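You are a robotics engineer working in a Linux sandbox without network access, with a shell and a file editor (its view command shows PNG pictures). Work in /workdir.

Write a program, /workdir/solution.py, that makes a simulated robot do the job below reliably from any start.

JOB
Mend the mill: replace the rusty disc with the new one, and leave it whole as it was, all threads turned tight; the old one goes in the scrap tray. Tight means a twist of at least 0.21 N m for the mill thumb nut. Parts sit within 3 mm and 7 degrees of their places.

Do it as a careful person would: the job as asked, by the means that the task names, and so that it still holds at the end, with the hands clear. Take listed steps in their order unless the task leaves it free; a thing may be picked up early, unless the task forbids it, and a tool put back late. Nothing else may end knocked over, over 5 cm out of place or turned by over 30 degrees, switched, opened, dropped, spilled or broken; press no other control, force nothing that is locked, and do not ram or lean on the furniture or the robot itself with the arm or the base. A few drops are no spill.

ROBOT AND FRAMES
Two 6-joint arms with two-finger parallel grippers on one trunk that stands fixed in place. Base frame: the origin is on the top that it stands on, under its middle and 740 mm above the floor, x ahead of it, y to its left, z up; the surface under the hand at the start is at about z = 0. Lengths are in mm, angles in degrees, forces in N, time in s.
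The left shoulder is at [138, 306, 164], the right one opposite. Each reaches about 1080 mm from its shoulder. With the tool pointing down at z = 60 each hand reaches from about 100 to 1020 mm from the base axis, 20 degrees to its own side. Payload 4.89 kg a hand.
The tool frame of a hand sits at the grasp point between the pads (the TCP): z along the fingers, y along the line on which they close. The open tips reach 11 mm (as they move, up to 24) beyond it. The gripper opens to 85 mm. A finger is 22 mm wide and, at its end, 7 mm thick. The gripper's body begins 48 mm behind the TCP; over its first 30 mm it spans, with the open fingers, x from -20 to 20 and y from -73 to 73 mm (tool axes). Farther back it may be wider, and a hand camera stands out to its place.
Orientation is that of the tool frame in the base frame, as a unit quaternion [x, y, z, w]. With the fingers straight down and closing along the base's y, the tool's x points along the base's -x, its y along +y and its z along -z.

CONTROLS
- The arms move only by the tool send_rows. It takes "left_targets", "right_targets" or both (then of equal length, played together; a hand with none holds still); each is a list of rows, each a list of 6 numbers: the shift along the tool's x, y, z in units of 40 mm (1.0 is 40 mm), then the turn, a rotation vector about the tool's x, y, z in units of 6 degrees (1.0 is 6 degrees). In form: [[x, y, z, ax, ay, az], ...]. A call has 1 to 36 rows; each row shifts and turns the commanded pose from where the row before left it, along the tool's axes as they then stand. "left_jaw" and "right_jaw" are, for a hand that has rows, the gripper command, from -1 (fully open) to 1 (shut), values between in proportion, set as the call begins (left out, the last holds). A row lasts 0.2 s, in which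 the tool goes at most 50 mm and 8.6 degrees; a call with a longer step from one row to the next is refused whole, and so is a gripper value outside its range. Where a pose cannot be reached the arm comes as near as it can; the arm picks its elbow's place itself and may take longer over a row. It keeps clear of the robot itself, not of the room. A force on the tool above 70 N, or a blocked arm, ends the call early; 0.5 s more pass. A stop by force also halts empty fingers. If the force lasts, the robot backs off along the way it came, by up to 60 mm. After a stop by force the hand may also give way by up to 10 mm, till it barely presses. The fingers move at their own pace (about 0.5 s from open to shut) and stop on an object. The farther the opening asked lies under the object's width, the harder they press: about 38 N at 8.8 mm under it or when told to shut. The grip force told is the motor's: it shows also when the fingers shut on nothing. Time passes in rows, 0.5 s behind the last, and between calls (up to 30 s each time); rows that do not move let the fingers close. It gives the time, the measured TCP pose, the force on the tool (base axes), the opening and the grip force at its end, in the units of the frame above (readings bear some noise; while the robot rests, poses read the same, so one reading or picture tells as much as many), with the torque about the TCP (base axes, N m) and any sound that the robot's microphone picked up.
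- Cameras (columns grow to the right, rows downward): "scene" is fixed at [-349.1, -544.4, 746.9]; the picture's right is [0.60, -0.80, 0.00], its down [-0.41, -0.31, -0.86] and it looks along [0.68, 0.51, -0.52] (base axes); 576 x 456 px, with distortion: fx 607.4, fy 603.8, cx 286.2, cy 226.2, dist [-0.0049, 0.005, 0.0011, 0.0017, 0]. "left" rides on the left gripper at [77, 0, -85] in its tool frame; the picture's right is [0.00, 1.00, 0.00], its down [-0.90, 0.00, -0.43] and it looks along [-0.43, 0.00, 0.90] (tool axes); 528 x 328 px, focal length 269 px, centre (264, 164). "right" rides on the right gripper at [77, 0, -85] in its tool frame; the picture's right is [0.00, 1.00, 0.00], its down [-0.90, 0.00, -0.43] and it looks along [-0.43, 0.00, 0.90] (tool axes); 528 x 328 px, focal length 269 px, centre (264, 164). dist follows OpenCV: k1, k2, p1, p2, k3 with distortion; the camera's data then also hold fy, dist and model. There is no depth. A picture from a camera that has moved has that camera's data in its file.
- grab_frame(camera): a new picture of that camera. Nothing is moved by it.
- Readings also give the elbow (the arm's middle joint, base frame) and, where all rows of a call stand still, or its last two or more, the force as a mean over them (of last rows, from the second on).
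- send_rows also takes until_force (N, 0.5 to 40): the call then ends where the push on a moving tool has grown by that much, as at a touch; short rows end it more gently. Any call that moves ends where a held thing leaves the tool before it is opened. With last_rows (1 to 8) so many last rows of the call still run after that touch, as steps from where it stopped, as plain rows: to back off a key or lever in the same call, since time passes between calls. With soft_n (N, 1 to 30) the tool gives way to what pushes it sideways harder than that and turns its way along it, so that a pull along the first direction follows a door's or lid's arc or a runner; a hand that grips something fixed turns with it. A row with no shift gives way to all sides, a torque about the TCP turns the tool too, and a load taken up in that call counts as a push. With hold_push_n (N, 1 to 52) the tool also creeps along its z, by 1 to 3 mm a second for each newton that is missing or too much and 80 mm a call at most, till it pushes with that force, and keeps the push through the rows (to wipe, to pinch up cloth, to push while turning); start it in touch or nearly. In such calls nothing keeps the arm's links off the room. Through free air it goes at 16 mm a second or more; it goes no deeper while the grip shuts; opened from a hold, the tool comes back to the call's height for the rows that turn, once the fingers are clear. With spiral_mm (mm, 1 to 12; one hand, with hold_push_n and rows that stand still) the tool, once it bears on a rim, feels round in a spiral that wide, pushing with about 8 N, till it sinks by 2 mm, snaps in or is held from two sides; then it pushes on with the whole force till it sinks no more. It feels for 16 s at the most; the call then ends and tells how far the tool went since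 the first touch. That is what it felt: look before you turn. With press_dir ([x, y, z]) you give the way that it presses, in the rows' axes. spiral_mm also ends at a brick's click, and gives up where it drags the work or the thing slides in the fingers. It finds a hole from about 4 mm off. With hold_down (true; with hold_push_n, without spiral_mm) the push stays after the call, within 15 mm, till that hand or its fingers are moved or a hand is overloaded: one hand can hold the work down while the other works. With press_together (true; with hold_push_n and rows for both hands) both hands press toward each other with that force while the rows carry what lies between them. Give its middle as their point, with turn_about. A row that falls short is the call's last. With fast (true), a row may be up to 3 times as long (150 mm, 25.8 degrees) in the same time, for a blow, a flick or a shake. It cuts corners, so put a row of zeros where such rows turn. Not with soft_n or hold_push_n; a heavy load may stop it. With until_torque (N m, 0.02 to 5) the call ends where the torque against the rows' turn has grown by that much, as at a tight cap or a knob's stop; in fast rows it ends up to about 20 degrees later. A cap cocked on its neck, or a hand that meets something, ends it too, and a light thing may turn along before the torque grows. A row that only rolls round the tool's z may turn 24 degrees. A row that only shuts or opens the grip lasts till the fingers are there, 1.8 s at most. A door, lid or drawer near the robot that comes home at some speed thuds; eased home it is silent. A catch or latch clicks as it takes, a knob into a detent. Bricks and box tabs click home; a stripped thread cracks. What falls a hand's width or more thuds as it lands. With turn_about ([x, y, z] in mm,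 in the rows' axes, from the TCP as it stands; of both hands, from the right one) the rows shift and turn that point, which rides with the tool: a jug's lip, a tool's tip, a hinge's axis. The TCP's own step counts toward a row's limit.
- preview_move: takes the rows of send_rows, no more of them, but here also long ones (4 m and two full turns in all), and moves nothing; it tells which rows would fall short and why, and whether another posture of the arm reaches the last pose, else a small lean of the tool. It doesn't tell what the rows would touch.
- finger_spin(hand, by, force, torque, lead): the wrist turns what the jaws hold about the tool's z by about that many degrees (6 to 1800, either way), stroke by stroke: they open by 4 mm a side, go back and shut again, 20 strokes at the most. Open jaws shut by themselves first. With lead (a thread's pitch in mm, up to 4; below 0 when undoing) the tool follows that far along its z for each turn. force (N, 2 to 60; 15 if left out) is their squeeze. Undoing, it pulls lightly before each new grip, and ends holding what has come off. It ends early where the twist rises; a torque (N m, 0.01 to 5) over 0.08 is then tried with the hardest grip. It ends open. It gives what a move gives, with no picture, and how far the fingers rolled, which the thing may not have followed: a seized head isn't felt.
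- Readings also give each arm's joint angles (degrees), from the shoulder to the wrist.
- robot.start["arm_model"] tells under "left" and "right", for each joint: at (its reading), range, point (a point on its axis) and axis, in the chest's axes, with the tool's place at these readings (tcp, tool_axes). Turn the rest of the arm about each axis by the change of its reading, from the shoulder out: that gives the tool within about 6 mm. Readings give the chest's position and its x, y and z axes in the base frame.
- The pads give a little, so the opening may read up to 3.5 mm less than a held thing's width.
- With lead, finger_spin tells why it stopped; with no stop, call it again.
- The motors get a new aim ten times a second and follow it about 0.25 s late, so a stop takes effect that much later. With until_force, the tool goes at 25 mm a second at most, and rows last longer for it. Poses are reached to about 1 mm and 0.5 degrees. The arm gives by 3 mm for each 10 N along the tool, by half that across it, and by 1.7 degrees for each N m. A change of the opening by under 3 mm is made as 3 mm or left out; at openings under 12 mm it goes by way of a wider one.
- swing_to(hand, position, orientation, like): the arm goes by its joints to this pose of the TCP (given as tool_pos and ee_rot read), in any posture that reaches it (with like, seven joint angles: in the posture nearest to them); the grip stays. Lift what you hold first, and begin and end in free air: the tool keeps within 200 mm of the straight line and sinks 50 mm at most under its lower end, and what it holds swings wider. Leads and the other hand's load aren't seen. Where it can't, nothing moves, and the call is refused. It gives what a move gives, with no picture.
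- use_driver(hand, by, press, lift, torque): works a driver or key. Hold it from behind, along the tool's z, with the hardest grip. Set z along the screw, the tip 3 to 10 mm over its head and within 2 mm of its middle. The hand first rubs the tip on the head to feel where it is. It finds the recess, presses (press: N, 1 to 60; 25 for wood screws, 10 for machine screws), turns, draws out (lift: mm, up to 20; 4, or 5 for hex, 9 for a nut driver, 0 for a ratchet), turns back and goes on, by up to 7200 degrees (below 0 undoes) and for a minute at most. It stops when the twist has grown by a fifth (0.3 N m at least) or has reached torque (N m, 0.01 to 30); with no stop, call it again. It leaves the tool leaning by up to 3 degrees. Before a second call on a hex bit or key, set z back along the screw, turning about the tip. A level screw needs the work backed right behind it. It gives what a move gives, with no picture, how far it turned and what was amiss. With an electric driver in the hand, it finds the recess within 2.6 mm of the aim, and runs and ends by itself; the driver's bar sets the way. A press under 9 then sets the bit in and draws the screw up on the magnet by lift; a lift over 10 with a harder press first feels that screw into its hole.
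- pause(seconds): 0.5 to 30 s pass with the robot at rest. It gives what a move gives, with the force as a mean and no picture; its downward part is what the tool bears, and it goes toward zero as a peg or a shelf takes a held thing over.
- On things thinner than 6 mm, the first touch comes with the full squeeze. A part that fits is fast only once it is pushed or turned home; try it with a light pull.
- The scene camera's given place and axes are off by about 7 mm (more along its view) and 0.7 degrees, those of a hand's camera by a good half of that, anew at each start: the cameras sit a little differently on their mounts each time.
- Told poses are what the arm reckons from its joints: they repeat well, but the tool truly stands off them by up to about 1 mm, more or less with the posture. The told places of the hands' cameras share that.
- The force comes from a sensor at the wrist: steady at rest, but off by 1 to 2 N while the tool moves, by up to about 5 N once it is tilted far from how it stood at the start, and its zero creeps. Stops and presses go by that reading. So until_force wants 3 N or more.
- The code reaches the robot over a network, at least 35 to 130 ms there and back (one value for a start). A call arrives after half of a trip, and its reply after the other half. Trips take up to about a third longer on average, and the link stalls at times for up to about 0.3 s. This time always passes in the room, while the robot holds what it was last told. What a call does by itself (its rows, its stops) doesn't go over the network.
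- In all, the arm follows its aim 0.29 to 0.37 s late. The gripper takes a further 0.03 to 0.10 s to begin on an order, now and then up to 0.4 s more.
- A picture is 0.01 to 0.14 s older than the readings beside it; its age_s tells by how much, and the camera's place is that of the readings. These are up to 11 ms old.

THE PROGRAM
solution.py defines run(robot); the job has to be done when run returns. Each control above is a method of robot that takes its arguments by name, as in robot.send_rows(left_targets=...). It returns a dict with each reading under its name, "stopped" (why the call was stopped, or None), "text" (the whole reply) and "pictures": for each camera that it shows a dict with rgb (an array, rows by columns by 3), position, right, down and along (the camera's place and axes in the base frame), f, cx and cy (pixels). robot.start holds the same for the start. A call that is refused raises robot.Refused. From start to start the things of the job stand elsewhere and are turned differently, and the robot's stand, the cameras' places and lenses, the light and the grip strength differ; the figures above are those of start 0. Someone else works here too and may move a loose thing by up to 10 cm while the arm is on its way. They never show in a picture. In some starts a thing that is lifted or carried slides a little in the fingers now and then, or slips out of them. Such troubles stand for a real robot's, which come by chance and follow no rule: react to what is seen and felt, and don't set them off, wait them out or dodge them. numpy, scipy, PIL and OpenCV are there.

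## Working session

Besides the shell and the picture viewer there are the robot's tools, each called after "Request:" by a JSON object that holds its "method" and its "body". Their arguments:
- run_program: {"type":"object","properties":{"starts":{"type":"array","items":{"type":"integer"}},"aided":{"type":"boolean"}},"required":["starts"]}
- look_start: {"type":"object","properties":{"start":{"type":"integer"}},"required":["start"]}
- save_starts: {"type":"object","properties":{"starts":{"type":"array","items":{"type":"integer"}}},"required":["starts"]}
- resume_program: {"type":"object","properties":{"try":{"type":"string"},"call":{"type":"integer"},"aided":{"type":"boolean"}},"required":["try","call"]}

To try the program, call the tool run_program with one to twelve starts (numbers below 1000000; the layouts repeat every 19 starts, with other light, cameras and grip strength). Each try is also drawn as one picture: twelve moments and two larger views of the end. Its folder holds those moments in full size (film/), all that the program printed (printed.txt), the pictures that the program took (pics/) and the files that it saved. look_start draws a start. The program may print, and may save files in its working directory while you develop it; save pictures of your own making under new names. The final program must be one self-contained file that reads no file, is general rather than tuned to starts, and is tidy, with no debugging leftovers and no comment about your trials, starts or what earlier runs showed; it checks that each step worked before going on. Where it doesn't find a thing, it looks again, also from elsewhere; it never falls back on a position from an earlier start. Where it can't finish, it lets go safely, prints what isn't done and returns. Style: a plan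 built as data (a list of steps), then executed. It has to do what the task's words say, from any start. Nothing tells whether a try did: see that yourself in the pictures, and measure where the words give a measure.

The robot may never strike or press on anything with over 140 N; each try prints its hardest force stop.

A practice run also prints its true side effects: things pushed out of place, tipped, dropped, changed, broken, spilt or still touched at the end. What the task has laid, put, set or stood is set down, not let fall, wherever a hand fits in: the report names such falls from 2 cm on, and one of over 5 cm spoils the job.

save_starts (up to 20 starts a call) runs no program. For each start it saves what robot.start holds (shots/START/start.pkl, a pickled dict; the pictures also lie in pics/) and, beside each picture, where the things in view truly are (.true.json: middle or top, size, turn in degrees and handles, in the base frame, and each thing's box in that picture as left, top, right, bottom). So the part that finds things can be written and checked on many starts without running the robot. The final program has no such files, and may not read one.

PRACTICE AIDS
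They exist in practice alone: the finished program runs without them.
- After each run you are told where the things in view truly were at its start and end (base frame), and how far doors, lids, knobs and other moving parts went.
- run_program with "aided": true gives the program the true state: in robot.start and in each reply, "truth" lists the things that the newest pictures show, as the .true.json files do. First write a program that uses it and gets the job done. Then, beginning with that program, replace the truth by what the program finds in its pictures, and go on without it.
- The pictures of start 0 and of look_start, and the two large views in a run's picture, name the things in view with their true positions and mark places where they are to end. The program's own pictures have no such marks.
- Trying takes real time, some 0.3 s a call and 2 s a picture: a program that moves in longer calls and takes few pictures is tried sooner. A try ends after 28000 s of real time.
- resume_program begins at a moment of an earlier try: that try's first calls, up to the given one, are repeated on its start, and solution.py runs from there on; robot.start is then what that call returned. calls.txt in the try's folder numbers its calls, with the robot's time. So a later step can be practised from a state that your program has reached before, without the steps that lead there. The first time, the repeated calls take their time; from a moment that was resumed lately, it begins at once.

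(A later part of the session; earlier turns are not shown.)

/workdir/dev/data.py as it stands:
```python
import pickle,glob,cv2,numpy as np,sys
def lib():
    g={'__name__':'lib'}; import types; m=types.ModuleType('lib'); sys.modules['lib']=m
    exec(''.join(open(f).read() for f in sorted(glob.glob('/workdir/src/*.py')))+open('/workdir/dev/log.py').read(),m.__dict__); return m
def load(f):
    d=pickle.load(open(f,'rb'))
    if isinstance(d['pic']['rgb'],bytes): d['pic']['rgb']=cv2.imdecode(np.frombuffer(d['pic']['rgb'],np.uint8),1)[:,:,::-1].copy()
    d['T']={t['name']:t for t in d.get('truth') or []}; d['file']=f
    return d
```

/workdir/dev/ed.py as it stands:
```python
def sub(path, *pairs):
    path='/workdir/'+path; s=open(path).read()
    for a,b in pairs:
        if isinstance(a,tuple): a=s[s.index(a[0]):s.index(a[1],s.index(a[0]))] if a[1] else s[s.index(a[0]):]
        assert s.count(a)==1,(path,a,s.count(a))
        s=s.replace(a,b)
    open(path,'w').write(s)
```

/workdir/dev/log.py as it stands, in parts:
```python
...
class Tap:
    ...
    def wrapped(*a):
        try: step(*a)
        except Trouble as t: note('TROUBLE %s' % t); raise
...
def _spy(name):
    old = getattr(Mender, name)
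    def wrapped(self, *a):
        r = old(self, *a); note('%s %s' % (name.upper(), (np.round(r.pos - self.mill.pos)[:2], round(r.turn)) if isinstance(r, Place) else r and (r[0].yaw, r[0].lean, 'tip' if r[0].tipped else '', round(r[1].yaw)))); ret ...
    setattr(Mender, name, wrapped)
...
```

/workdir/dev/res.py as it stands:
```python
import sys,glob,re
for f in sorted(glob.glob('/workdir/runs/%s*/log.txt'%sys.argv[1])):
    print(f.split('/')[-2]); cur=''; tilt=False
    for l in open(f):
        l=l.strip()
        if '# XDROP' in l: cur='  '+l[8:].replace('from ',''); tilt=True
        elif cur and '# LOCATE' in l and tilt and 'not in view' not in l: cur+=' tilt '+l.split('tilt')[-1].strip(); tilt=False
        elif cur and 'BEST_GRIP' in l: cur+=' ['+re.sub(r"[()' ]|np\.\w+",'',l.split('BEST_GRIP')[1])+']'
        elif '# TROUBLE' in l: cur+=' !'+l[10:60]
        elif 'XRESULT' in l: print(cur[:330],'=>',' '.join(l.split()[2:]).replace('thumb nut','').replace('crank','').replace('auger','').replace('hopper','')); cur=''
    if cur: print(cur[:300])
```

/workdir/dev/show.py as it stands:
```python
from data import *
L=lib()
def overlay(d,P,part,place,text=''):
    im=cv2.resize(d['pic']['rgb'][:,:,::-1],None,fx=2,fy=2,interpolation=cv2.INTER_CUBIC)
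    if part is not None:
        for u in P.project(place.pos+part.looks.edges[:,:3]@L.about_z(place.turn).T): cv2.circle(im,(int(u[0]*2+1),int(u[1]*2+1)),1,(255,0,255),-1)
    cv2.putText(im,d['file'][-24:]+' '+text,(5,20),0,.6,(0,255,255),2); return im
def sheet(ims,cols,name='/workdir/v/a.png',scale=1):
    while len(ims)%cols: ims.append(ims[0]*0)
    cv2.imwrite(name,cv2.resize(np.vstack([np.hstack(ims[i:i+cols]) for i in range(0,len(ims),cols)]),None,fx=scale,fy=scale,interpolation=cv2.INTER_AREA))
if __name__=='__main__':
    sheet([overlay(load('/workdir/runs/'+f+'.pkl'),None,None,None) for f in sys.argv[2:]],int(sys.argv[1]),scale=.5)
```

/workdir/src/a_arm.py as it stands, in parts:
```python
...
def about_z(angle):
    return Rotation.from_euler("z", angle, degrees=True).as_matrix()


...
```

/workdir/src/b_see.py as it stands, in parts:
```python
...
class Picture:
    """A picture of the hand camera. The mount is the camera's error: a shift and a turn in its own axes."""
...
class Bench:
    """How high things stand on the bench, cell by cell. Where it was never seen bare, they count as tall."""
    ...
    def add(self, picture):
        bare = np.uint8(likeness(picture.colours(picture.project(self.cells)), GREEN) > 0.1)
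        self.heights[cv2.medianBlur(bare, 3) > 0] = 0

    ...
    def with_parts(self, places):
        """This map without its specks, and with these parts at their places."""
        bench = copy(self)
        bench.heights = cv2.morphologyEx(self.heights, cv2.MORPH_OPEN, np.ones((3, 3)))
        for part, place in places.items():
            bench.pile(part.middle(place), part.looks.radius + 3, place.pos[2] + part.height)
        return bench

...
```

Request:
{"method": "run_program", "body": {"starts": [38,39,40,43], "aided": true}}

```text
start 38: the program crashed; ended at 191 s after 141 calls; force stops 0; side effects: cm nut is still touched; picture: runs/023_start38/film.png
truly, at the start (base frame, mm): new disc middle [207.0, -25.0, 8.0], turned -167.0 degrees; mill runner middle [320.0, 90.0, 74.0], turned -90.0 degrees; feed auger middle [320.0, 90.0, 115.0], turned -90.0 degrees; corn hopper middle [320.0, 90.0, 89.0], turned -90.0 degrees; mill crank middle [320.0, 50.0, 170.0], turned -90.0 degrees; mill thumb nut middle [320.0, 90.0, 171.0], turned -90.0 degrees; scrap tray middle [380.0, 390.0, 13.0], turned -90.0 degrees; corn mill leaflet middle [507.0, -264.0, 133.0], turned -102.0 degrees
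truly, at the end (base frame, mm): new disc middle [207.0, -25.0, 8.0], turned -167.0 degrees; feed auger middle [320.0, 90.0, 115.0], turned -90.0 degrees; corn hopper middle [320.0, 90.0, 89.0], turned -90.0 degrees; mill crank middle [320.0, 50.0, 170.0], turned -90.0 degrees; mill thumb nut middle [575.0, 152.0, 9.0], turned -58.0 degrees; scrap top [380.0, 390.0, 4.0], turned -90.0 degrees; scrap tray middle [380.0, 390.0, 13.0], turned -90.0 degrees; corn mill leaflet middle [507.0, -264.0, 133.0], turned -102.0 degrees
Traceback (most recent call last):
  File "solution.py", line 1373, in run
    def run(robot): TAP[:] = [Tap(robot)]; _run(TAP[0])
                                           ~~~~^^^^^^^^
  File "solution.py", line 1289, in run
    if not succeeds(mender, *step):
           ~~~~~~~~^^^^^^^^^^^^^^^
  File "solution.py", line 1349, in succeeds
    return _succeeds(mender, title, wrapped, *a)
  File "solution.py", line 1278, in succeeds
    step(mender, *arguments)
    ~~~~^^^^^^^^^^^^^^^^^^^^
  File "solution.py", line 1347, in wrapped
    try: step(*a)
         ~~~~^^^^
  File "solution.py", line 1407, in xpart
    if not xfetch(m, part): return
           ~~~~~~^^^^^^^^^
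  File "solution.py", line 1392, in xfetch
    m.fetch(part); note('XRESULT %s ok attempts %d calls %d' % (part.name, a + 1, m.robot.n - t0)); return True
    ~~~~~~~^^^^^^
  File "solution.py", line 959, in fetch
    self.set_down(self.free_spot(near=self.arm.pos))
                  ~~~~~~~~~~~~~~^^^^^^^^^^^^^^^^^^^
TypeError: _spy.<locals>.wrapped() got an unexpected keyword argument 'near'

start 39: the program crashed; ended at 505 s after 372 calls; force stops 0; side effects: cm crank is still touched; picture: runs/023_start39/film.png
truly, at the start (base frame, mm): new disc middle [244.0, -193.0, 8.0], turned -52.0 degrees; mill runner middle [270.0, 40.0, 74.0], turned -90.0 degrees; feed auger middle [270.0, 40.0, 115.0], turned -90.0 degrees; corn hopper middle [270.0, 40.0, 89.0], turned -90.0 degrees; mill crank middle [270.0, 0.0, 170.0], turned -90.0 degrees; mill thumb nut middle [270.0, 40.0, 171.0], turned -90.0 degrees; scrap top [330.0, 340.0, 4.0], turned -90.0 degrees; corn mill leaflet middle [551.0, -181.0, 133.0], turned -96.0 degrees; scrap tray middle [330.0, 340.0, 13.0], turned -90.0 degrees
truly, at the end (base frame, mm): new disc middle [244.0, -193.0, 8.0], turned -52.0 degrees; mill runner middle [270.0, 40.0, 74.0], turned -90.0 degrees; feed auger middle [270.0, 40.0, 115.0], turned -90.0 degrees; corn hopper middle [269.0, 40.0, 89.0], turned -90.0 degrees; mill crank middle [428.0, 174.0, 13.0], turned -61.0 degrees; mill thumb nut middle [658.0, 336.0, 9.0], turned 149.0 degrees; scrap tray middle [330.0, 340.0, 13.0], turned -90.0 degrees; corn mill leaflet middle [551.0, -181.0, 133.0], turned -96.0 degrees
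Traceback (most recent call last):
  File "solution.py", line 1373, in run
    def run(robot): TAP[:] = [Tap(robot)]; _run(TAP[0])
                                           ~~~~^^^^^^^^
  File "solution.py", line 1289, in run
    if not succeeds(mender, *step):
           ~~~~~~~~^^^^^^^^^^^^^^^
  File "solution.py", line 1349, in succeeds
    return _succeeds(mender, title, wrapped, *a)
  File "solution.py", line 1278, in succeeds
    step(mender, *arguments)
    ~~~~^^^^^^^^^^^^^^^^^^^^
  File "solution.py", line 1347, in wrapped
    try: step(*a)
         ~~~~^^^^
  File "solution.py", line 1407, in xpart
    if not xfetch(m, part): return
           ~~~~~~^^^^^^^^^
  File "solution.py", line 1392, in xfetch
    m.fetch(part); note('XRESULT %s ok attempts %d calls %d' % (part.name, a + 1, m.robot.n - t0)); return True
    ~~~~~~~^^^^^^
  File "solution.py", line 959, in fetch
    self.set_down(self.free_spot(near=self.arm.pos))
                  ~~~~~~~~~~~~~~^^^^^^^^^^^^^^^^^^^
TypeError: _spy.<locals>.wrapped() got an unexpected keyword argument 'near'

start 40: the program crashed; ended at 717 s after 521 calls; force stops 0; side effects: cm auger is still touched; picture: runs/023_start40/film.png
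truly, at the start (base frame, mm): new disc middle [271.0, -240.0, 8.0], turned -38.0 degrees; mill runner middle [270.0, -110.0, 74.0], turned -90.0 degrees; feed auger middle [270.0, -110.0, 115.0], turned -90.0 degrees; corn hopper middle [270.0, -110.0, 89.0], turned -90.0 degrees; mill crank middle [270.0, -150.0, 170.0], turned -90.0 degrees; mill thumb nut middle [270.0, -110.0, 171.0], turned -90.0 degrees; scrap top [330.0, 190.0, 4.0], turned -90.0 degrees; corn mill leaflet middle [484.0, -380.0, 133.0], turned -91.0 degrees
truly, at the end (base frame, mm): new disc middle [271.0, -240.0, 8.0], turned -38.0 degrees; mill runner middle [270.0, -110.0, 74.0], turned -90.0 degrees; feed auger middle [367.0, -39.0, 14.0], turned -163.0 degrees; corn hopper middle [571.0, 341.0, 50.0], turned -90.0 degrees; mill crank middle [571.0, 298.0, 126.0], turned -90.0 degrees; mill thumb nut middle [667.0, 2.0, 9.0], turned -28.0 degrees; rusty disc middle [270.0, -110.0, 54.0], turned -90.0 degrees; scrap top [330.0, 190.0, 4.0], turned -90.0 degrees; scrap tray middle [330.0, 190.0, 13.0], turned -90.0 degrees; corn mill leaflet middle [484.0, -380.0, 133.0], turned -91.0 degrees
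Traceback (most recent call last):
  File "solution.py", line 1373, in run
    def run(robot): TAP[:] = [Tap(robot)]; _run(TAP[0])
                                           ~~~~^^^^^^^^
  File "solution.py", line 1289, in run
    if not succeeds(mender, *step):
           ~~~~~~~~^^^^^^^^^^^^^^^
  File "solution.py", line 1349, in succeeds
    return _succeeds(mender, title, wrapped, *a)
  File "solution.py", line 1278, in succeeds
    step(mender, *arguments)
    ~~~~^^^^^^^^^^^^^^^^^^^^
  File "solution.py", line 1347, in wrapped
    try: step(*a)
         ~~~~^^^^
  File "solution.py", line 1407, in xpart
    if not xfetch(m, part): return
           ~~~~~~^^^^^^^^^
  File "solution.py", line 1392, in xfetch
    m.fetch(part); note('XRESULT %s ok attempts %d calls %d' % (part.name, a + 1, m.robot.n - t0)); return True
    ~~~~~~~^^^^^^
  File "solution.py", line 959, in fetch
    self.set_down(self.free_spot(near=self.arm.pos))
                  ~~~~~~~~~~~~~~^^^^^^^^^^^^^^^^^^^
TypeError: _spy.<locals>.wrapped() got an unexpected keyword argument 'near'

start 43: the program crashed; ended at 876 s after 598 calls; force stops 0; side effects: cm auger is still touched; picture: runs/023_start43/film.png
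truly, at the start (base frame, mm): new disc middle [365.0, -89.0, 8.0], turned -68.0 degrees; mill runner middle [370.0, 140.0, 74.0], turned -90.0 degrees; feed auger middle [370.0, 140.0, 115.0], turned -90.0 degrees; corn hopper middle [370.0, 140.0, 89.0], turned -90.0 degrees; mill crank middle [370.0, 100.0, 170.0], turned -90.0 degrees; mill thumb nut middle [370.0, 140.0, 171.0], turned -90.0 degrees; scrap top [430.0, 440.0, 4.0], turned -90.0 degrees; corn mill leaflet middle [630.0, -87.0, 133.0], turned -77.0 degrees; scrap tray middle [430.0, 440.0, 13.0], turned -90.0 degrees
truly, at the end (base frame, mm): new disc middle [365.0, -89.0, 8.0], turned -68.0 degrees; mill runner middle [370.0, 139.0, 74.0], turned -90.0 degrees; feed auger middle [502.0, 113.0, 14.0], turned -78.0 degrees; corn hopper middle [669.0, 592.0, 50.0], turned -90.0 degrees; mill crank middle [712.0, 564.0, 64.0], turned -43.0 degrees; mill thumb nut middle [730.0, 457.0, 9.0], turned 129.0 degrees; rusty disc middle [370.0, 140.0, 54.0], turned -90.0 degrees; scrap top [430.0, 440.0, 4.0], turned -90.0 degrees; corn mill leaflet middle [642.0, -89.0, 133.0], turned -80.0 degrees; scrap tray middle [430.0, 440.0, 13.0], turned -90.0 degrees
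Traceback (most recent call last):
  File "solution.py", line 1373, in run
    def run(robot): TAP[:] = [Tap(robot)]; _run(TAP[0])
                                           ~~~~^^^^^^^^
  File "solution.py", line 1289, in run
    if not succeeds(mender, *step):
           ~~~~~~~~^^^^^^^^^^^^^^^
  File "solution.py", line 1349, in succeeds
    return _succeeds(mender, title, wrapped, *a)
  File "solution.py", line 1278, in succeeds
    step(mender, *arguments)
    ~~~~^^^^^^^^^^^^^^^^^^^^
  File "solution.py", line 1347, in wrapped
    try: step(*a)
         ~~~~^^^^
  File "solution.py", line 1407, in xpart
    if not xfetch(m, part): return
           ~~~~~~^^^^^^^^^
  File "solution.py", line 1392, in xfetch
    m.fetch(part); note('XRESULT %s ok attempts %d calls %d' % (part.name, a + 1, m.robot.n - t0)); return True
    ~~~~~~~^^^^^^
  File "solution.py", line 959, in fetch
    self.set_down(self.free_spot(near=self.arm.pos))
                  ~~~~~~~~~~~~~~^^^^^^^^^^^^^^^^^^^
TypeError: _spy.<locals>.wrapped() got an unexpected keyword argument 'near'
```

```bash
cd /workdir/dev && python3 res.py 023
```

```text
023_start38
  thumb nut z 145 at [147. 101.] tilt 180 [0,-50,tip,99]
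023_start39
  thumb nut z 143 at [162.  83.] tilt 0 [67.5,0.0,,2587] =>  ok attempts 1 calls 10
  thumb nut z 144 at [192. 339.] tilt 0 [None] [None] [None] !the thumb nut is not to be found within reach [None] [None] [None] [None] !the thumb nut is not to be found within reach [None] [None] [None] [None] !the thumb nut is not to be found within reach [None] [None] [None] !the thumb nut is not to be found within reach =>  FAILED at [388. 296. 9.] tilt 0
  crank z 179 at [ 95. 120.] tilt 90 [0,0.0,,209]
023_start40
  thumb nut z 145 at [229. 177.] tilt 180 [None] [None] [None] [None] [None] !the thumb nut is not to be found within reach [None] [None] [None] [None] [None] [None] !the thumb nut is not to be found within reach [None] [None] [None] [None] [None] [None] !the thumb nut is not to be found within reach [None] [None] [None] [None]  =>  FAILED at [397. 111. 9.] tilt 180
  crank z 263 at [14. 19.] tilt 21 !the crank is not to be found within reach !the crank is not to be found within reach !the crank is not to be found within reach !the crank is not to be found within reach =>  FAILED at [ -1. -49. 178.] tilt 21
  auger z 69 at [ 42. 125.] tilt 91 [0,0.0,,286]
023_start43
  thumb nut z 144 at [280. 227.] tilt 0 [67.5,0.0,,2588] =>  ok attempts 1 calls 10
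  thumb nut z 144 at [229. 333.] tilt 0 [None] [None] [None] [None] !the thumb nut is not to be found within reach [None] [None] [None] [None] !the thumb nut is not to be found within reach [None] [None] [None] [None] !the thumb nut is not to be found within reach [None] [None] [None] [None] !the thumb nut is not to be found wit =>  FAILED at [360. 317. 9.] tilt 0
  crank z 219 at [66. 83.] tilt 157 !the crank is not to be found within reach !the crank is not to be found within reach !the crank is not to be found within reach !the crank is not to be found within reach =>  FAILED at [ 36. -10. 114.] tilt 157
  auger z 95 at [ 36. 115.] tilt 91 [0,0.0,,13]
```

```bash
cd /workdir/dev && python3 - <<'E'
from ed import sub
sub('dev/log.py',("    def wrapped(self, *a):\n        r = old(self, *a)","    def wrapped(self, *a, **k):\n        r = old(self, *a, **k)"))
from show import *
last=None
for f in sorted(glob.glob('/workdir/runs/023_start43/p*.pkl')):
    d=load(f); t=d['T'].get('corn mill leaflet')
    if t and (t['centre'],t['yaw'])!=last: last=(t['centre'],t['yaw']); print(f[-8:],d['call'],d['step'],t)
fs=sorted(glob.glob('/workdir/runs/023_start43/p*.pkl')); D=[load(f) for f in fs]
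B=L.Bench(); ims=[]
mount=D[-1]['mount']; mill=D[-1]['mill'][0]
for k,d in enumerate(D):
    if k<9 or d['who'][1]=='sight': B.add(L.Picture(d['pic'],mount))
    if k in (8,len(D)-1):
        im=np.dstack([np.where(B.with_parts({}).heights==0,200,60)]*3).astype(np.uint8); im=cv2.resize(im,None,fx=2,fy=2,interpolation=0)
        ix=lambda p:(int((p[1]+700)/2.5),int((p[0]+100)/2.5))
        t=[d['T']['corn mill leaflet'] for d in D if 'corn mill leaflet' in d['T']][0]; R=L.about_z(t['yaw'])
        c=[ix(np.array(t['centre'])+R@(np.array(t['size'])*s/2)) for s in ((1,1,0),(1,-1,0),(-1,-1,0),(-1,1,0))]
        cv2.polylines(im,[np.array(c)],True,(0,0,255)); cv2.circle(im,ix(mill),3,(255,0,0),-1); ims.append(cv2.resize(np.ascontiguousarray(im[::-1,::-1]),(528,328*1)))
for r,k in (('40',None),('43',None)):
    X=[load(f) for f in sorted(glob.glob('/workdir/runs/023_start%s/p*.pkl'%r))]
    X=[d for d in X if d['step']=='drop crank' and 'mill crank' in d['T'] and d['who'][1]=='sight'][:2]
    ims+=[d['pic']['rgb'][:,:,::-1] for d in X]
sheet(ims,2,scale=1.3)
E
```

```text
p003.pkl 13 find the mill {'name': 'corn mill leaflet', 'centre': [630.0, -87.0, 133.0], 'size': [420.0, 193.0, 265.0], 'yaw': -77.0, 'tilt': 0, 'foot_top_z': [0.0, 265.0]}
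p110.pkl 581 drop auger {'name': 'corn mill leaflet', 'centre': [630.0, -88.0, 133.0], 'size': [420.0, 193.0, 265.0], 'yaw': -77.0, 'tilt': 0, 'foot_top_z': [0.0, 265.0]}
```

View /workdir/v/a.png

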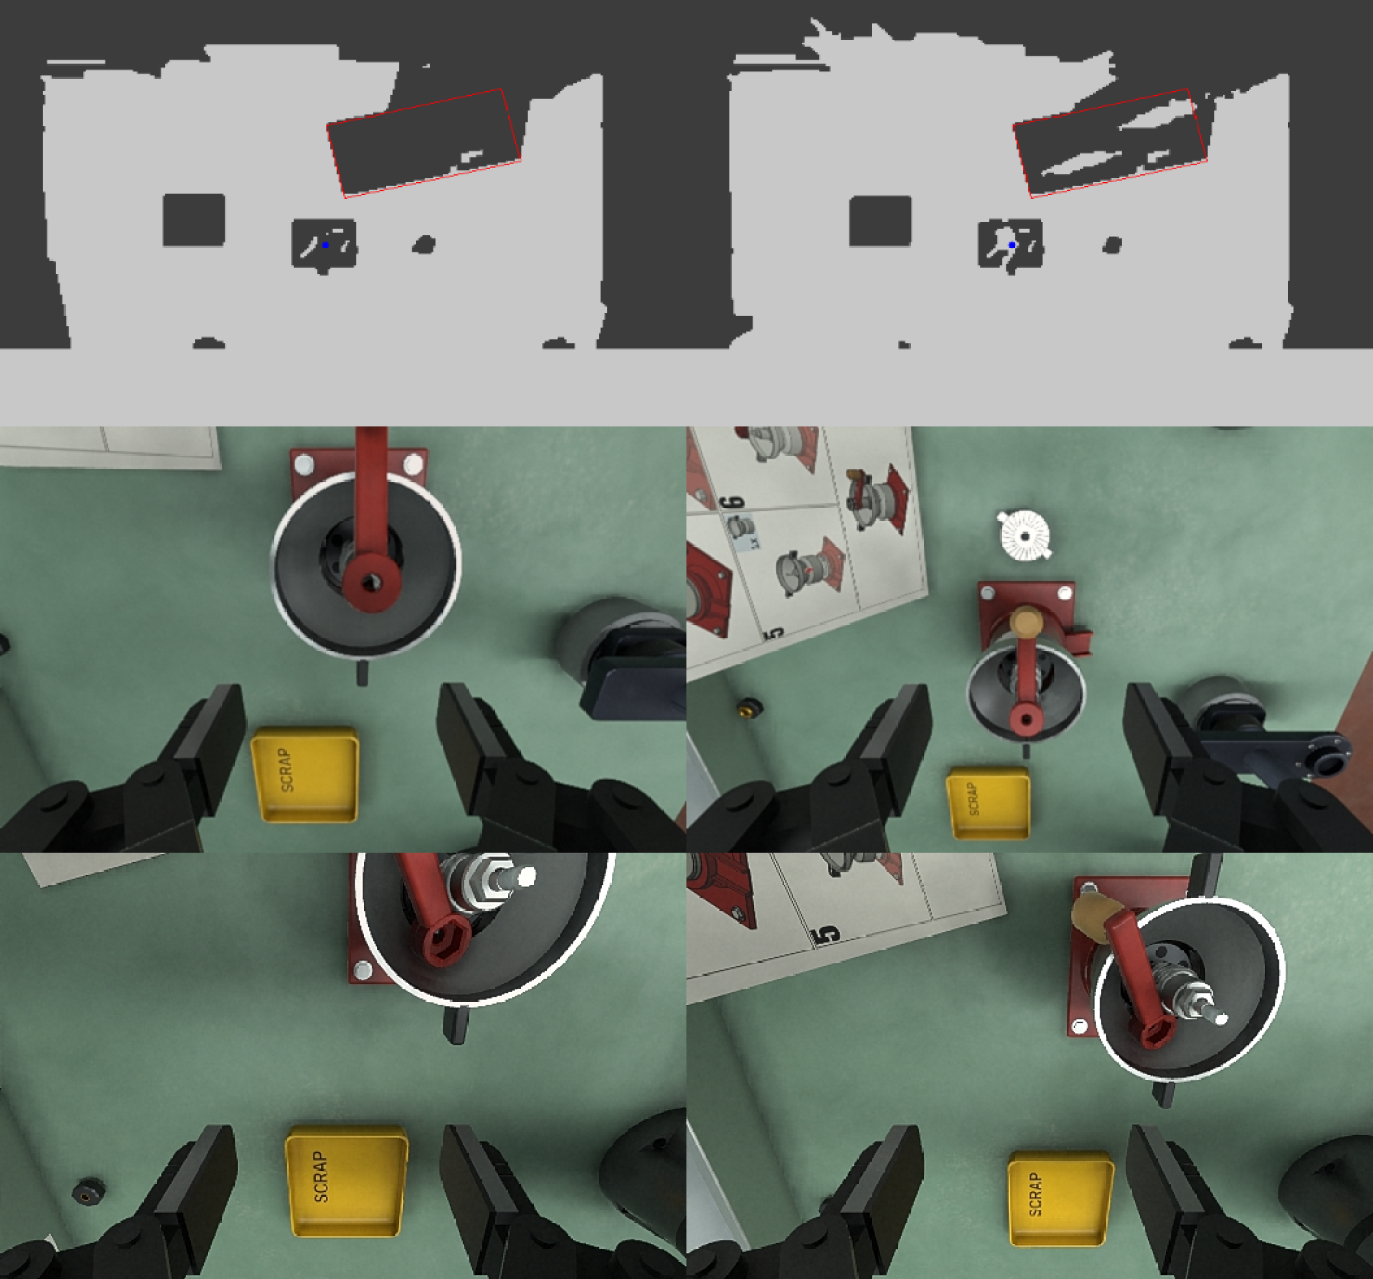

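```bash
cd /workdir; wc src/*.py dev/*.py; cat src/a_arm.py
```

```text
   239   1022   9175 src/a_arm.py
   290   1688  13994 src/b_see.py
   216   1459  11523 src/c_parts.py
   547   2669  25064 src/d_job.py
    14     82    893 dev/aid.py
    14     39    776 dev/cal.py
     6     15    348 dev/chk.py
    17     46   1023 dev/col.py
    25     96   1284 dev/comp.py
     9     34    533 dev/data.py
    16     29    590 dev/e1.py
    44     83   2189 dev/e10.py
    32     78   2052 dev/e11.py
    20     71   1139 dev/e12.py
    29     69   1564 dev/e13.py
    23     52   1118 dev/e14.py
    22     33    823 dev/e2.py
    23     57    868 dev/e3.py
    11     21    447 dev/e4.py
    32     39   1045 dev/e5.py
    29     59   1299 dev/e6.py
    40     54   1464 dev/e7.py
    32     65   1412 dev/e8.py
    13     21    490 dev/e9.py
     7     20    304 dev/ed.py
    52    315   2567 dev/exp_drop.py
    39    247   1995 dev/exp_fall.py
    13     70    940 dev/fallen.py
    23    151   1620 dev/forms.py
     9     31    701 dev/hue.py
    36    128   2173 dev/kin.py
    26    106   1751 dev/loc.py
    81    648   5484 dev/log.py
    13     40    784 dev/maps.py
    11     41    585 dev/mont.py
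    26     75   1253 dev/p1.py
    17    100   1440 dev/rect.py
    11     70    732 dev/res.py
    12     39    806 dev/show.py
    24     83   1453 dev/sl.py
    31    129   2418 dev/spots.py
    22     95   1301 dev/tints.py
     5     39    371 dev/tr.py
    21     71   1125 dev/turn.py
    13     35    596 dev/wall.py
    65    217   3480 dev/xlib.py
    16     79   1410 dev/zoom.py
  2316  10710 116402 total
"""Mend the corn mill: swap its rusty disc for the new one and build it up again.

The left arm does the work and sees with its hand camera; the right arm keeps out of the way.
Lengths are in mm, angles in degrees, forces in N, all in the base frame unless said otherwise.
"""
import math
from collections import Counter
from copy import copy
from dataclasses import dataclass, replace
from itertools import islice

import cv2
import numpy as np
from scipy.optimize import least_squares
from scipy.spatial.transform import Rotation

UP = np.array([0.0, 0.0, 1.0])
FINGERS_DOWN = np.diag([-1.0, 1.0, -1.0])
STRIDE = 35    # of a row through free air


class Trouble(Exception):
    """A step did not work out."""


def vec(x, y, z=0.0):
    return np.array([x, y, z], float)


def apart(one, other):
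    """The level distance between points."""
    return np.linalg.norm((one - other)[..., :2], axis=-1)


def about_z(angle):
    return Rotation.from_euler("z", angle, degrees=True).as_matrix()


def about_y(angle):
    return Rotation.from_euler("y", angle, degrees=True).as_matrix()


def nearest(angle, to, period):
    """The angle that equals `angle` up to whole periods and lies nearest to `to`."""
    return angle + period * round((to - angle) / period)


# ---------------------------------------------------------------- moving

@dataclass(frozen=True)
class Pose:
    """A hand pose: fingers down, leant towards the camera's side, then turned about the vertical."""
    pos: np.ndarray
    yaw: float = 0.0
    lean: float = 0.0

    @staticmethod
    def of(pos, rot):
        yaw = math.degrees(math.atan2(-rot[0, 1], rot[1, 1]))
        fingers = about_z(-yaw) @ rot[:, 2]
        return Pose(pos, yaw, math.degrees(math.atan2(fingers[0], -fingers[2])))

    @property
    def rot(self):
        return about_z(self.yaw) @ about_y(-self.lean) @ FINGERS_DOWN

    def raised(self, by):
        return replace(self, pos=self.pos + by * UP)

    def at_height(self, z):
        return self.raised(z - self.pos[2])


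def spaced(poses, step):
    """Poses along the line from the first of these through the others, at most one step and 7 degrees apart."""
    marks = np.array([[*pose.pos, pose.yaw, pose.lean] for pose in poses])
    moves = np.diff(marks, axis=0)
    lengths = np.maximum(np.linalg.norm(moves[:, :3], axis=1) / step, np.linalg.norm(moves[:, 3:], axis=1) / 7)
    along = np.r_[0, np.cumsum(lengths)]
    stops = np.linspace(0, along[-1], max(1, math.ceil(along[-1])) + 1)[1:]
    rows = np.column_stack([np.interp(stops, along, column) for column in marks.T])
    return [Pose(row[:3], *row[3:]) for row in rows]


class Arm:
    """One arm. Rows count from the commanded pose, so that pose is tracked here as the aim."""
    STILL = [0.0] * 6

    def __init__(self, robot, side):
        self.robot, self.side = robot, side
        self.reply = robot.start
        self.base = vec(*robot.start["arm_model"][side]["point"][0]) + robot.start["chest position"]
        self.least_width = 0    # fingers that close further have lost what they held
        self.trust_readings()

    def reading(self, name):
        return np.array(self.reply[f"{self.side}_{name}"], float)

    @property
    def pos(self):
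        return self.reading("tool_pos")

    @property
    def rot(self):
        return Rotation.from_quat(self.reading("ee_rot")).as_matrix()

    @property
    def width(self):
        return float(self.reading("width"))

    @property
    def twist(self):
        return float(self.reading("torque")[2])

    @property
    def pose(self):
        """The pose as measured."""
        return Pose.of(self.pos, self.rot)

    @property
    def aim(self):
        """The pose as commanded."""
        return Pose.of(self.aim_pos, self.aim_rot)

    @property
    def wind(self):
        """How far the last joint stands from the middle of its range."""
        return float(self.reading("joint angles")[-1])

    def bearing(self, pos):
        return math.degrees(math.atan2(pos[1] - self.base[1], pos[0] - self.base[0]))

    def balls(self, pose, opening=85):
        """Balls (middle, radius) round the fingertips, knuckles, camera, gripper body, wrist and forearm's end."""
        tip, rot = opening / 2 + 4, pose.rot
        hand = [(0, tip, 8, 14), (0, -tip, 8, 14), (0, 52, -60, 25), (0, -52, -60, 25),
                (77, 0, -85, 35), (0, 0, -120, 48)]
        wrist = pose.pos - 242 * rot[:, 2]
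        heading = self.bearing(wrist) + math.degrees(math.asin(133 / max(apart(wrist, self.base), 133)))
        sideways = about_z(heading)[:, 1]
        back = np.cross(sideways, rot[:, 2])
        bend = wrist + 100 * back / np.linalg.norm(back)
        return ([(pose.pos + rot @ ball[:3], ball[3]) for ball in hand]
                + [(middle, 62) for middle in (wrist, bend, bend + 127 * sideways)])

    def trust_readings(self):
        self.aim_pos, self.aim_rot = self.pos, self.rot

    def send(self, rows, **options):
        """Plays rows; tells whether they ran to their end."""
        try:
            self.reply = self.robot.send_rows(**{f"{self.side}_targets": rows}, **options)
        except self.robot.Refused as refusal:
            raise Trouble(f"a move was refused: {refusal}") from refusal
        if self.width < self.least_width:
            self.least_width = 0
            self.trust_readings()
            raise Trouble("the part slipped out of the fingers")
        return not self.reply["stopped"] and not any("out of reach" in key for key in self.reply)

    def way_to(self, target, step):
        """The poses on the straight way to the target, one for each row, turning so that the wrist unwinds."""
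        start = self.aim
        unwound = start.yaw + self.bearing(target.pos) - self.bearing(start.pos) - self.wind
        return spaced([start, replace(target, yaw=nearest(target.yaw, unwound, 360))], step)

    def rows_along(self, way):
        rows, pos, rot = [], self.aim_pos, self.aim_rot
        for pose in way:
            turn = Rotation.from_matrix(rot.T @ pose.rot).as_rotvec(degrees=True)
            rows.append(np.r_[rot.T @ (pose.pos - pos) / 40, turn / 6].tolist())
            pos, rot = pose.pos, pose.rot
        return rows

    def follow(self, way, **options):
        """Follows the poses; tells whether it got to the last one."""
        for first in range(0, len(way), 36):
            piece = way[first:first + 36]
            start, end = self.aim_pos, piece[-1]
            if not self.send(self.rows_along(piece), **options):
                self.trust_readings()
                line = end.pos - start
                if "until_force" in options and self.reply["stopped"] and line.any():
                    self.aim_pos = start + line * (self.pos - start).dot(line) / line.dot(line)
                    self.aim_rot = end.rot
                return False
            self.aim_pos, self.aim_rot = end.pos, end.rot
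        return True

    def move(self, target):
        self.move_along(self.way_to(target, STRIDE))

    def move_along(self, way):
        """Goes through free air."""
        if not self.follow(way):
            raise Trouble(f"the {self.side} arm was stopped on its way")
        drift = Rotation.from_matrix(self.aim_rot.T @ self.rot).as_rotvec()
        self.aim_pos = self.aim_pos + 0.4 * (self.pos - self.aim_pos)
        self.aim_rot = self.aim_rot @ Rotation.from_rotvec(0.4 * drift).as_matrix()

    def settle(self, target):
        """Goes through free air, and corrects until the readings agree with the target."""
        self.move(target)
        for _ in range(2):
            if apart(self.pos, target.pos) > 0.55:
                self.aim_pos = self.pos
                self.move(target)

    def feel(self, target, force, step=4):
        """Goes slowly towards the target; tells whether it met something first."""
        return not self.follow(self.way_to(target, step), until_force=force)

    def roll(self, angle, sink=0.0, step=22.5, **options):
        """Turns about the fingers' axis, anticlockwise from above; tells whether it ran to its end."""
        count = math.ceil(abs(angle) / step)
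        done = self.send([[0, 0, sink / count / 40, 0, 0, -angle / count / 6]] * count, **options)
        if done:
            self.aim_pos = self.aim_pos + sink * self.aim_rot[:, 2]
            self.aim_rot = self.aim_rot @ about_z(-angle)
        else:
            self.trust_readings()
        return done

    def spiral(self, radius, force):
        """Feels round for the hole, pushing straight down."""
        self.send([self.STILL] * 3, hold_push_n=force, spiral_mm=radius, press_dir=(self.rot.T @ -UP).tolist())
        self.trust_readings()

    def jaws(self, opening):
        self.least_width = 0
        self.send([self.STILL] * 2, **{f"{self.side}_jaw": 1 - 2 * opening / 85})

    def can_follow(self, way):
        """Whether the arm reaches all along the way."""
        try:
            reply = self.robot.preview_move(**{f"{self.side}_targets": self.rows_along(way[1:-1:3] + way[-1:])})
        except self.robot.Refused:
            return False
        return "every row is in reach" in reply["text"]
```

```bash
cd /workdir; cat src/b_see.py
```

```text
# ---------------------------------------------------------------- seeing

@dataclass(frozen=True)
class Place:
    """Where a part is: the middle of its underside, and its turn about the vertical."""
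    pos: np.ndarray
    turn: float = 0.0

    def raised(self, by):
        return replace(self, pos=self.pos + by * UP)

    def turned_near(self, turn, period):
        return replace(self, turn=nearest(self.turn, turn, period))


# Tints: colours against the bench's own, as logs of red/green, blue/green and brightness, each (middle, spread).
GREEN = [((0, 0, -0.2), (0.05, 0.045, 0.8))]
DARK = [((0.14, 0.125, -0.8), (0.06, 0.055, 0.5))]
HOLE = [((0.08, 0.06, -1.9), (0.15, 0.12, 0.55))]
STEEL = [((0.16, 0.105, 0.2), (0.07, 0.05, 0.5))]
BARE_METAL = [((0.15, 0.1, 0), (0.06, 0.05, 1))]
RED = [((0.85, 0.06, -0.7), (0.22, 0.08, 0.55))]
TAN = [((0.38, -0.25, 0.05), (0.08, 0.13, 0.45))]
BRASS = [((0.31, -0.33, -0.5), (0.1, 0.2, 0.55))]
YELLOW = [((0.39, -0.8, 0), (0.09, 0.42, 0.55))]
RUST = [((0.55, -0.15, -0.55), (0.09, 0.09, 0.45))]
GROUND = GREEN + YELLOW    # the bench or the scrap tray

# Shades: how the outside of an edge compares with its inside, as the way the colour changes and what counts of it.
LIGHTER = (0, 0, 1), (1.5, 1.5, 1)
DARKER = (0, 0, -1), (1.5, 1.5, 1)
EITHER = (0, 0, 0), (1.5, 1.5, 1)
GREENER = (-1, -1, 0), (3, 3, 0)


def likeness(colours, tint):
    misses = [(((colours - middle) / spread) ** 2).sum(axis=-1) for middle, spread in np.float32(tint)]
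    return np.exp(-0.5 * np.min(misses, axis=0))


class Picture:
    """A picture of the hand camera. The mount is the camera's error: a shift and a turn in its own axes."""

    def __init__(self, shot, mount):
        self.told = np.array(shot["position"], float), np.column_stack([shot["right"], shot["down"], shot["along"]])
        self.focal, self.centre = shot["f"], np.array([shot["cx"], shot["cy"]], float)
        logs = np.log(cv2.GaussianBlur(shot["rgb"].astype(np.float32), (0, 0), 0.8) + 12)
        colour = np.dstack([logs[..., 0] - logs[..., 1], logs[..., 2] - logs[..., 1], logs[..., 1]])
        red, blue = colour[..., 0], colour[..., 1]
        greenish = (red + blue < -0.25) & (red < -0.1) & (blue > -0.3)
        self.colour = colour - np.float32(np.median(colour[greenish], axis=0) if greenish.any() else (-0.22, -0.12, 5))
        self.remount(mount)

    def remount(self, mount):
        position, axes = self.told
        self.position = position + axes @ mount[:3]
        self.axes = axes @ Rotation.from_rotvec(mount[3:], degrees=True).as_matrix()

    @property
    def target(self):
        """The point of the bench in the middle of the picture."""
        return self.position - self.axes[:, 2] * self.position[2] / self.axes[2, 2]

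    def local(self, points):
        return (points - self.position) @ self.axes

    def project(self, points):
        local = self.local(points)
        return local[..., :2] / np.maximum(local[..., 2:], 1.0) * self.focal + self.centre

    def colours(self, pixels):
        """The colours at these pixels; beyond the picture's border they are NaN."""
        return cv2.remap(self.colour, pixels.astype(np.float32), None, cv2.INTER_LINEAR,
                         borderMode=cv2.BORDER_CONSTANT, borderValue=(np.nan,) * 3)


def ring(radius, z, count=24, x=0.0, y=0.0):
    """Points on a level circle, each with its outward direction."""
    angles = (np.arange(count) + 0.5) * 2 * np.pi / count
    outward = np.column_stack([np.cos(angles), np.sin(angles), np.zeros(count)])
    return np.hstack([vec(x, y, z) + radius * outward, outward])


def line(start, end, count=4):
    """Points on a straight edge, each with the level direction to its right."""
    start, end = vec(*start), vec(*end)
    outward = np.cross(end - start, UP)
    shares = (np.arange(count)[:, None] + 0.5) / count
    return np.hstack([start + shares * (end - start), np.tile(outward / np.linalg.norm(outward), (count, 1))])


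def outline(*corners, count=4):
    return np.vstack([line(start, end, count) for start, end in zip(corners, corners[1:])])


def polygon(sides, radius, z, count=3, turn=0):
    """The sides of a regular polygon with a corner at that turn."""
    return outline(*[about_z(turn + 360 * k / sides) @ vec(radius, 0, z) for k in range(sides + 1)], count=count)


def mirrored(points):
    """These points and their mirror images across the x axis."""
    return np.vstack([points, points * [1, -1, 1, 1, -1, 1]])


def tabs(half_width, inner, outer, z):
    """The outlines of two tabs that stand out along +y and -y."""
    return mirrored(outline((half_width, inner, z), (half_width, outer, z),
                            (-half_width, outer, z), (-half_width, inner, z)))


class Looks:
    """What a part looks like, in its own frame.

    edges: its upper edges; skirt: its lower edges, which count where they face the camera;
    core: coloured patches that are alike at any turn; marks: those that tell its turn.
    """

    def __init__(self, edges, core, marks=(), skirt=()):
        self.edges = np.vstack([points for _, points in [*edges, *skirt]])
        self.shades = np.float32([shade for shade, points in [*edges, *skirt] for _ in points])
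        self.on_skirt = np.arange(len(self.edges)) >= sum(len(points) for _, points in edges)
        self.core, self.patches = core, [*core, *marks]
        self.middle = (self.edges[:, :3].min(axis=0) + self.edges[:, :3].max(axis=0)) / 2 * (1, 1, 0)
        self.radius = float(apart(self.edges[:, :3], self.middle).max())

    def sharpness(self, picture, pos, rot):
        """For each pose, how clearly the picture shows the edges there, from 0 to 1."""
        points = pos[:, None] + self.edges[:, :3] @ rot.transpose(0, 2, 1)
        outward = self.edges[:, 3:] @ rot.transpose(0, 2, 1)
        pixels = picture.project(points)
        across = picture.project(points + outward) - pixels
        across /= np.linalg.norm(across, axis=-1, keepdims=True) + 1e-9
        step = np.nan_to_num(picture.colours(pixels + across) - picture.colours(pixels - across))
        contrast = np.linalg.norm(step * self.shades[:, 1], axis=-1) * ((step * self.shades[:, 0]).sum(axis=-1) >= 0)
        shown = ~self.on_skirt | (((picture.position - points) * outward).sum(axis=-1).mean(axis=0) > 15)
        return (contrast / (contrast + 0.25))[:, shown].mean(axis=1)

    @staticmethod
    def tint(picture, pos, rot, patches):
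        """For each pose, how well the picture's colours match the patches there, from 0 to 1."""
        matches = [np.nan_to_num(likeness(picture.colours(picture.project(
            pos[:, None] + points[:, :3] @ rot.transpose(0, 2, 1))), tint)).mean(axis=1) for tint, points in patches]
        return np.exp(np.log(np.array(matches) + 0.05).mean(axis=0))

    def match(self, picture, places, weight):
        """Edges and colours together, for rows of x, y, z and turn."""
        pos, rot = places[:, :3], about_z(places[:, 3:])
        return self.sharpness(picture, pos, rot) + weight * self.tint(picture, pos, rot, self.patches)

    def quality(self, picture, place):
        """High only where both the edges and the colours are there."""
        pos, rot = place.pos[None], about_z(place.turn)[None]
        return float((self.sharpness(picture, pos, rot) * self.tint(picture, pos, rot, self.patches))[0])


def lattice(*axes):
    return np.stack(np.meshgrid(*axes, indexing="ij"), axis=-1).reshape(-1, len(axes)).astype(float)


def climb(score, start, steps, rounds=5):
    """Looks for the best score on ever finer lattices round the start."""
    pattern = lattice(*[step * np.arange(-2, 3) if step else [0] for step in steps])
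    for _ in range(rounds):
        tries = start + pattern
        start = tries[score(tries).argmax()]
        pattern = pattern / 2
    return start


def locate(picture, part, near, reach, depth_step=0):
    """The part's likeliest place within reach of a point at its height, and how well it matches there."""
    looks = part.looks
    cell = float(np.clip(np.linalg.norm(near - picture.position) / 90, reach / 85, 6))
    span = cell * np.arange(-math.ceil(reach / cell), math.ceil(reach / cell) + 1)
    spots = near + lattice(span, span, [0])
    rough = looks.tint(picture, spots, np.eye(3)[None], looks.core).reshape(len(span), -1)
    peaks = np.flatnonzero(rough == cv2.dilate(rough, np.ones((5, 5))))
    found = []
    for peak in peaks[np.argsort(-rough.flat[peaks])[:6]]:
        shifts = cell * 0.5 * np.arange(-3, 4)
        tries = np.r_[spots[peak], 0] + lattice(shifts, shifts, [0], np.arange(0, part.period, 5))
        best = tries[looks.match(picture, tries, 1).argmax()]
        best = climb(lambda places: looks.match(picture, places, 0.2), best, (cell / 2, cell / 2, depth_step, 2))
        found.append(Place(best[:3], best[3]))
    return max(((place, looks.quality(picture, place)) for place in found), key=lambda find: find[1])


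def calibrate(pictures, mill):
    """Finds the camera's mount error and the mill's true place from views of the nut and the hopper on it."""
    def fit_at(mount):
        pictures[0].remount(mount)
        return locate(pictures[0], HOPPER, mill.pos + HOPPER.seat * UP, 18)[1]

    mount = max(lattice([0], [0], np.arange(-24, 25, 4), [0], [0], [0]), key=fit_at)
    for reach in (18, 6, 4):
        sights = []
        for picture in pictures:
            picture.remount(mount)
            nut, _ = locate(picture, NUT, mill.pos + NUT.seat * UP, reach)
            hopper, _ = locate(picture, HOPPER, mill.pos + HOPPER.seat * UP, reach, depth_step=2)
            sights.append((picture, picture.project(nut.pos + NUT.height * UP),
                           picture.local(hopper.pos + HOPPER.height * UP), hopper.turn))

        def misses(guess):
            result = [guess[:3] / 20, guess[3:6] / 3, guess[8:] / 6]
            for view, nut_pixel, rim_middle, _ in sights:
                view.remount(guess[:6])
                result.append(view.project(vec(*guess[6:8], NUT.seat + NUT.height)) - nut_pixel)
                rim = vec(*(guess[6:8] + guess[8:]), HOPPER.seat + HOPPER.height)
                result.append((view.local(rim) - rim_middle) * (1.5, 1.5, 0.5))
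            return np.concatenate(result)

        fit = least_squares(misses, np.r_[mount, mill.pos[:2], 0, 0], loss="soft_l1", f_scale=0.4)
        mount = fit.x[:6]
        mill = Place(vec(*fit.x[6:8]), float(np.median([nearest(sight[3], mill.turn, 180) for sight in sights])))
    return mount, mill, float(np.percentile(np.abs(fit.fun), 80))


def slide_of(picture, part, place, pose):
    """How much higher a held part lies than the hand should have it. It may be shifted and pitched as well."""
    level = about_z(pose.yaw)

    def score(slides):
        pitch = level @ about_y(slides[:, 2:]) @ level.T
        pos = pose.pos + pitch @ (place.pos - pose.pos) + slides[:, :2] @ np.array([level[:, 0], UP])
        rot = pitch @ about_z(place.turn)
        looks = part.looks
        return (looks.sharpness(picture, pos, rot) + 0.3 * looks.tint(picture, pos, rot, looks.patches)
                - 0.004 * slides[:, 0] ** 2 - 0.0015 * np.abs(slides[:, 2]))

    tries = lattice((-1, 0, 1), np.arange(-30, 9, 0.75), np.arange(-18, 19, 3))
    return climb(score, tries[score(tries).argmax()], (0.5, 0.5, 1.5), rounds=3)[1]


class Bench:
    """How high things stand on the bench, cell by cell. Where it was never seen bare, they count as tall."""
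    CELL = 5
    TALL = 270

    def __init__(self):
        xs, ys = np.arange(-100, 1000, self.CELL), np.arange(-700, 900, self.CELL)
        self.cells = lattice(xs, ys, [0]).reshape(len(xs), len(ys), 3)
        self.heights = np.float32(np.where(self.cells[..., 0] < 100, 0, self.TALL))    # the robot minds its own feet

    def add(self, picture):
        bare = np.uint8(likeness(picture.colours(picture.project(self.cells)), GREEN) > 0.1)
        self.heights[cv2.medianBlur(bare, 3) > 0] = 0

    def around(self, pos, reach):
        """The distances and heights of the cells in a square round this point."""
        corners = ((pos + [[-reach], [reach + self.CELL]] - self.cells[0, 0]) // self.CELL).clip(0).astype(int)
        square = np.s_[corners[0, 0]:corners[1, 0], corners[0, 1]:corners[1, 1]]
        return apart(self.cells[square], pos), self.heights[square]

    def cap(self, pos, radius, height):
        """Notes that nothing round this point is higher than that."""
        distances, heights = self.around(pos, radius)
        heights[(distances < radius) & (heights > height)] = height

    def pile(self, pos, radius, height):
        """Notes that something round this point is that high."""
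        distances, heights = self.around(pos, radius)
        heights[(distances < radius) & (heights < height)] = height

    def with_parts(self, places):
        """This map without its specks, and with these parts at their places."""
        bench = copy(self)
        bench.heights = cv2.morphologyEx(self.heights, cv2.MORPH_OPEN, np.ones((3, 3)))
        for part, place in places.items():
            bench.pile(part.middle(place), part.looks.radius + 3, place.pos[2] + part.height)
        return bench

    def room(self, balls):
        """The least level gap between these balls and what reaches up to them, or ROOM if there is more."""
        gaps = []
        for middle, radius in balls:
            distances, heights = self.around(middle, radius + ROOM)
            gaps.append((distances - radius)[heights > max(middle[2] - radius, 0)].min(initial=ROOM))
        return min(gaps)

    def rise(self, balls, margin=30):
        """How far these balls must rise to pass over what stands near them."""
        rises = []
        for middle, radius in balls:
            distances, heights = self.around(middle, radius + margin)
            rises.append(heights[distances < radius + margin].max(initial=0) + CLEARANCE - (middle[2] - radius))
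        return max(rises)
```

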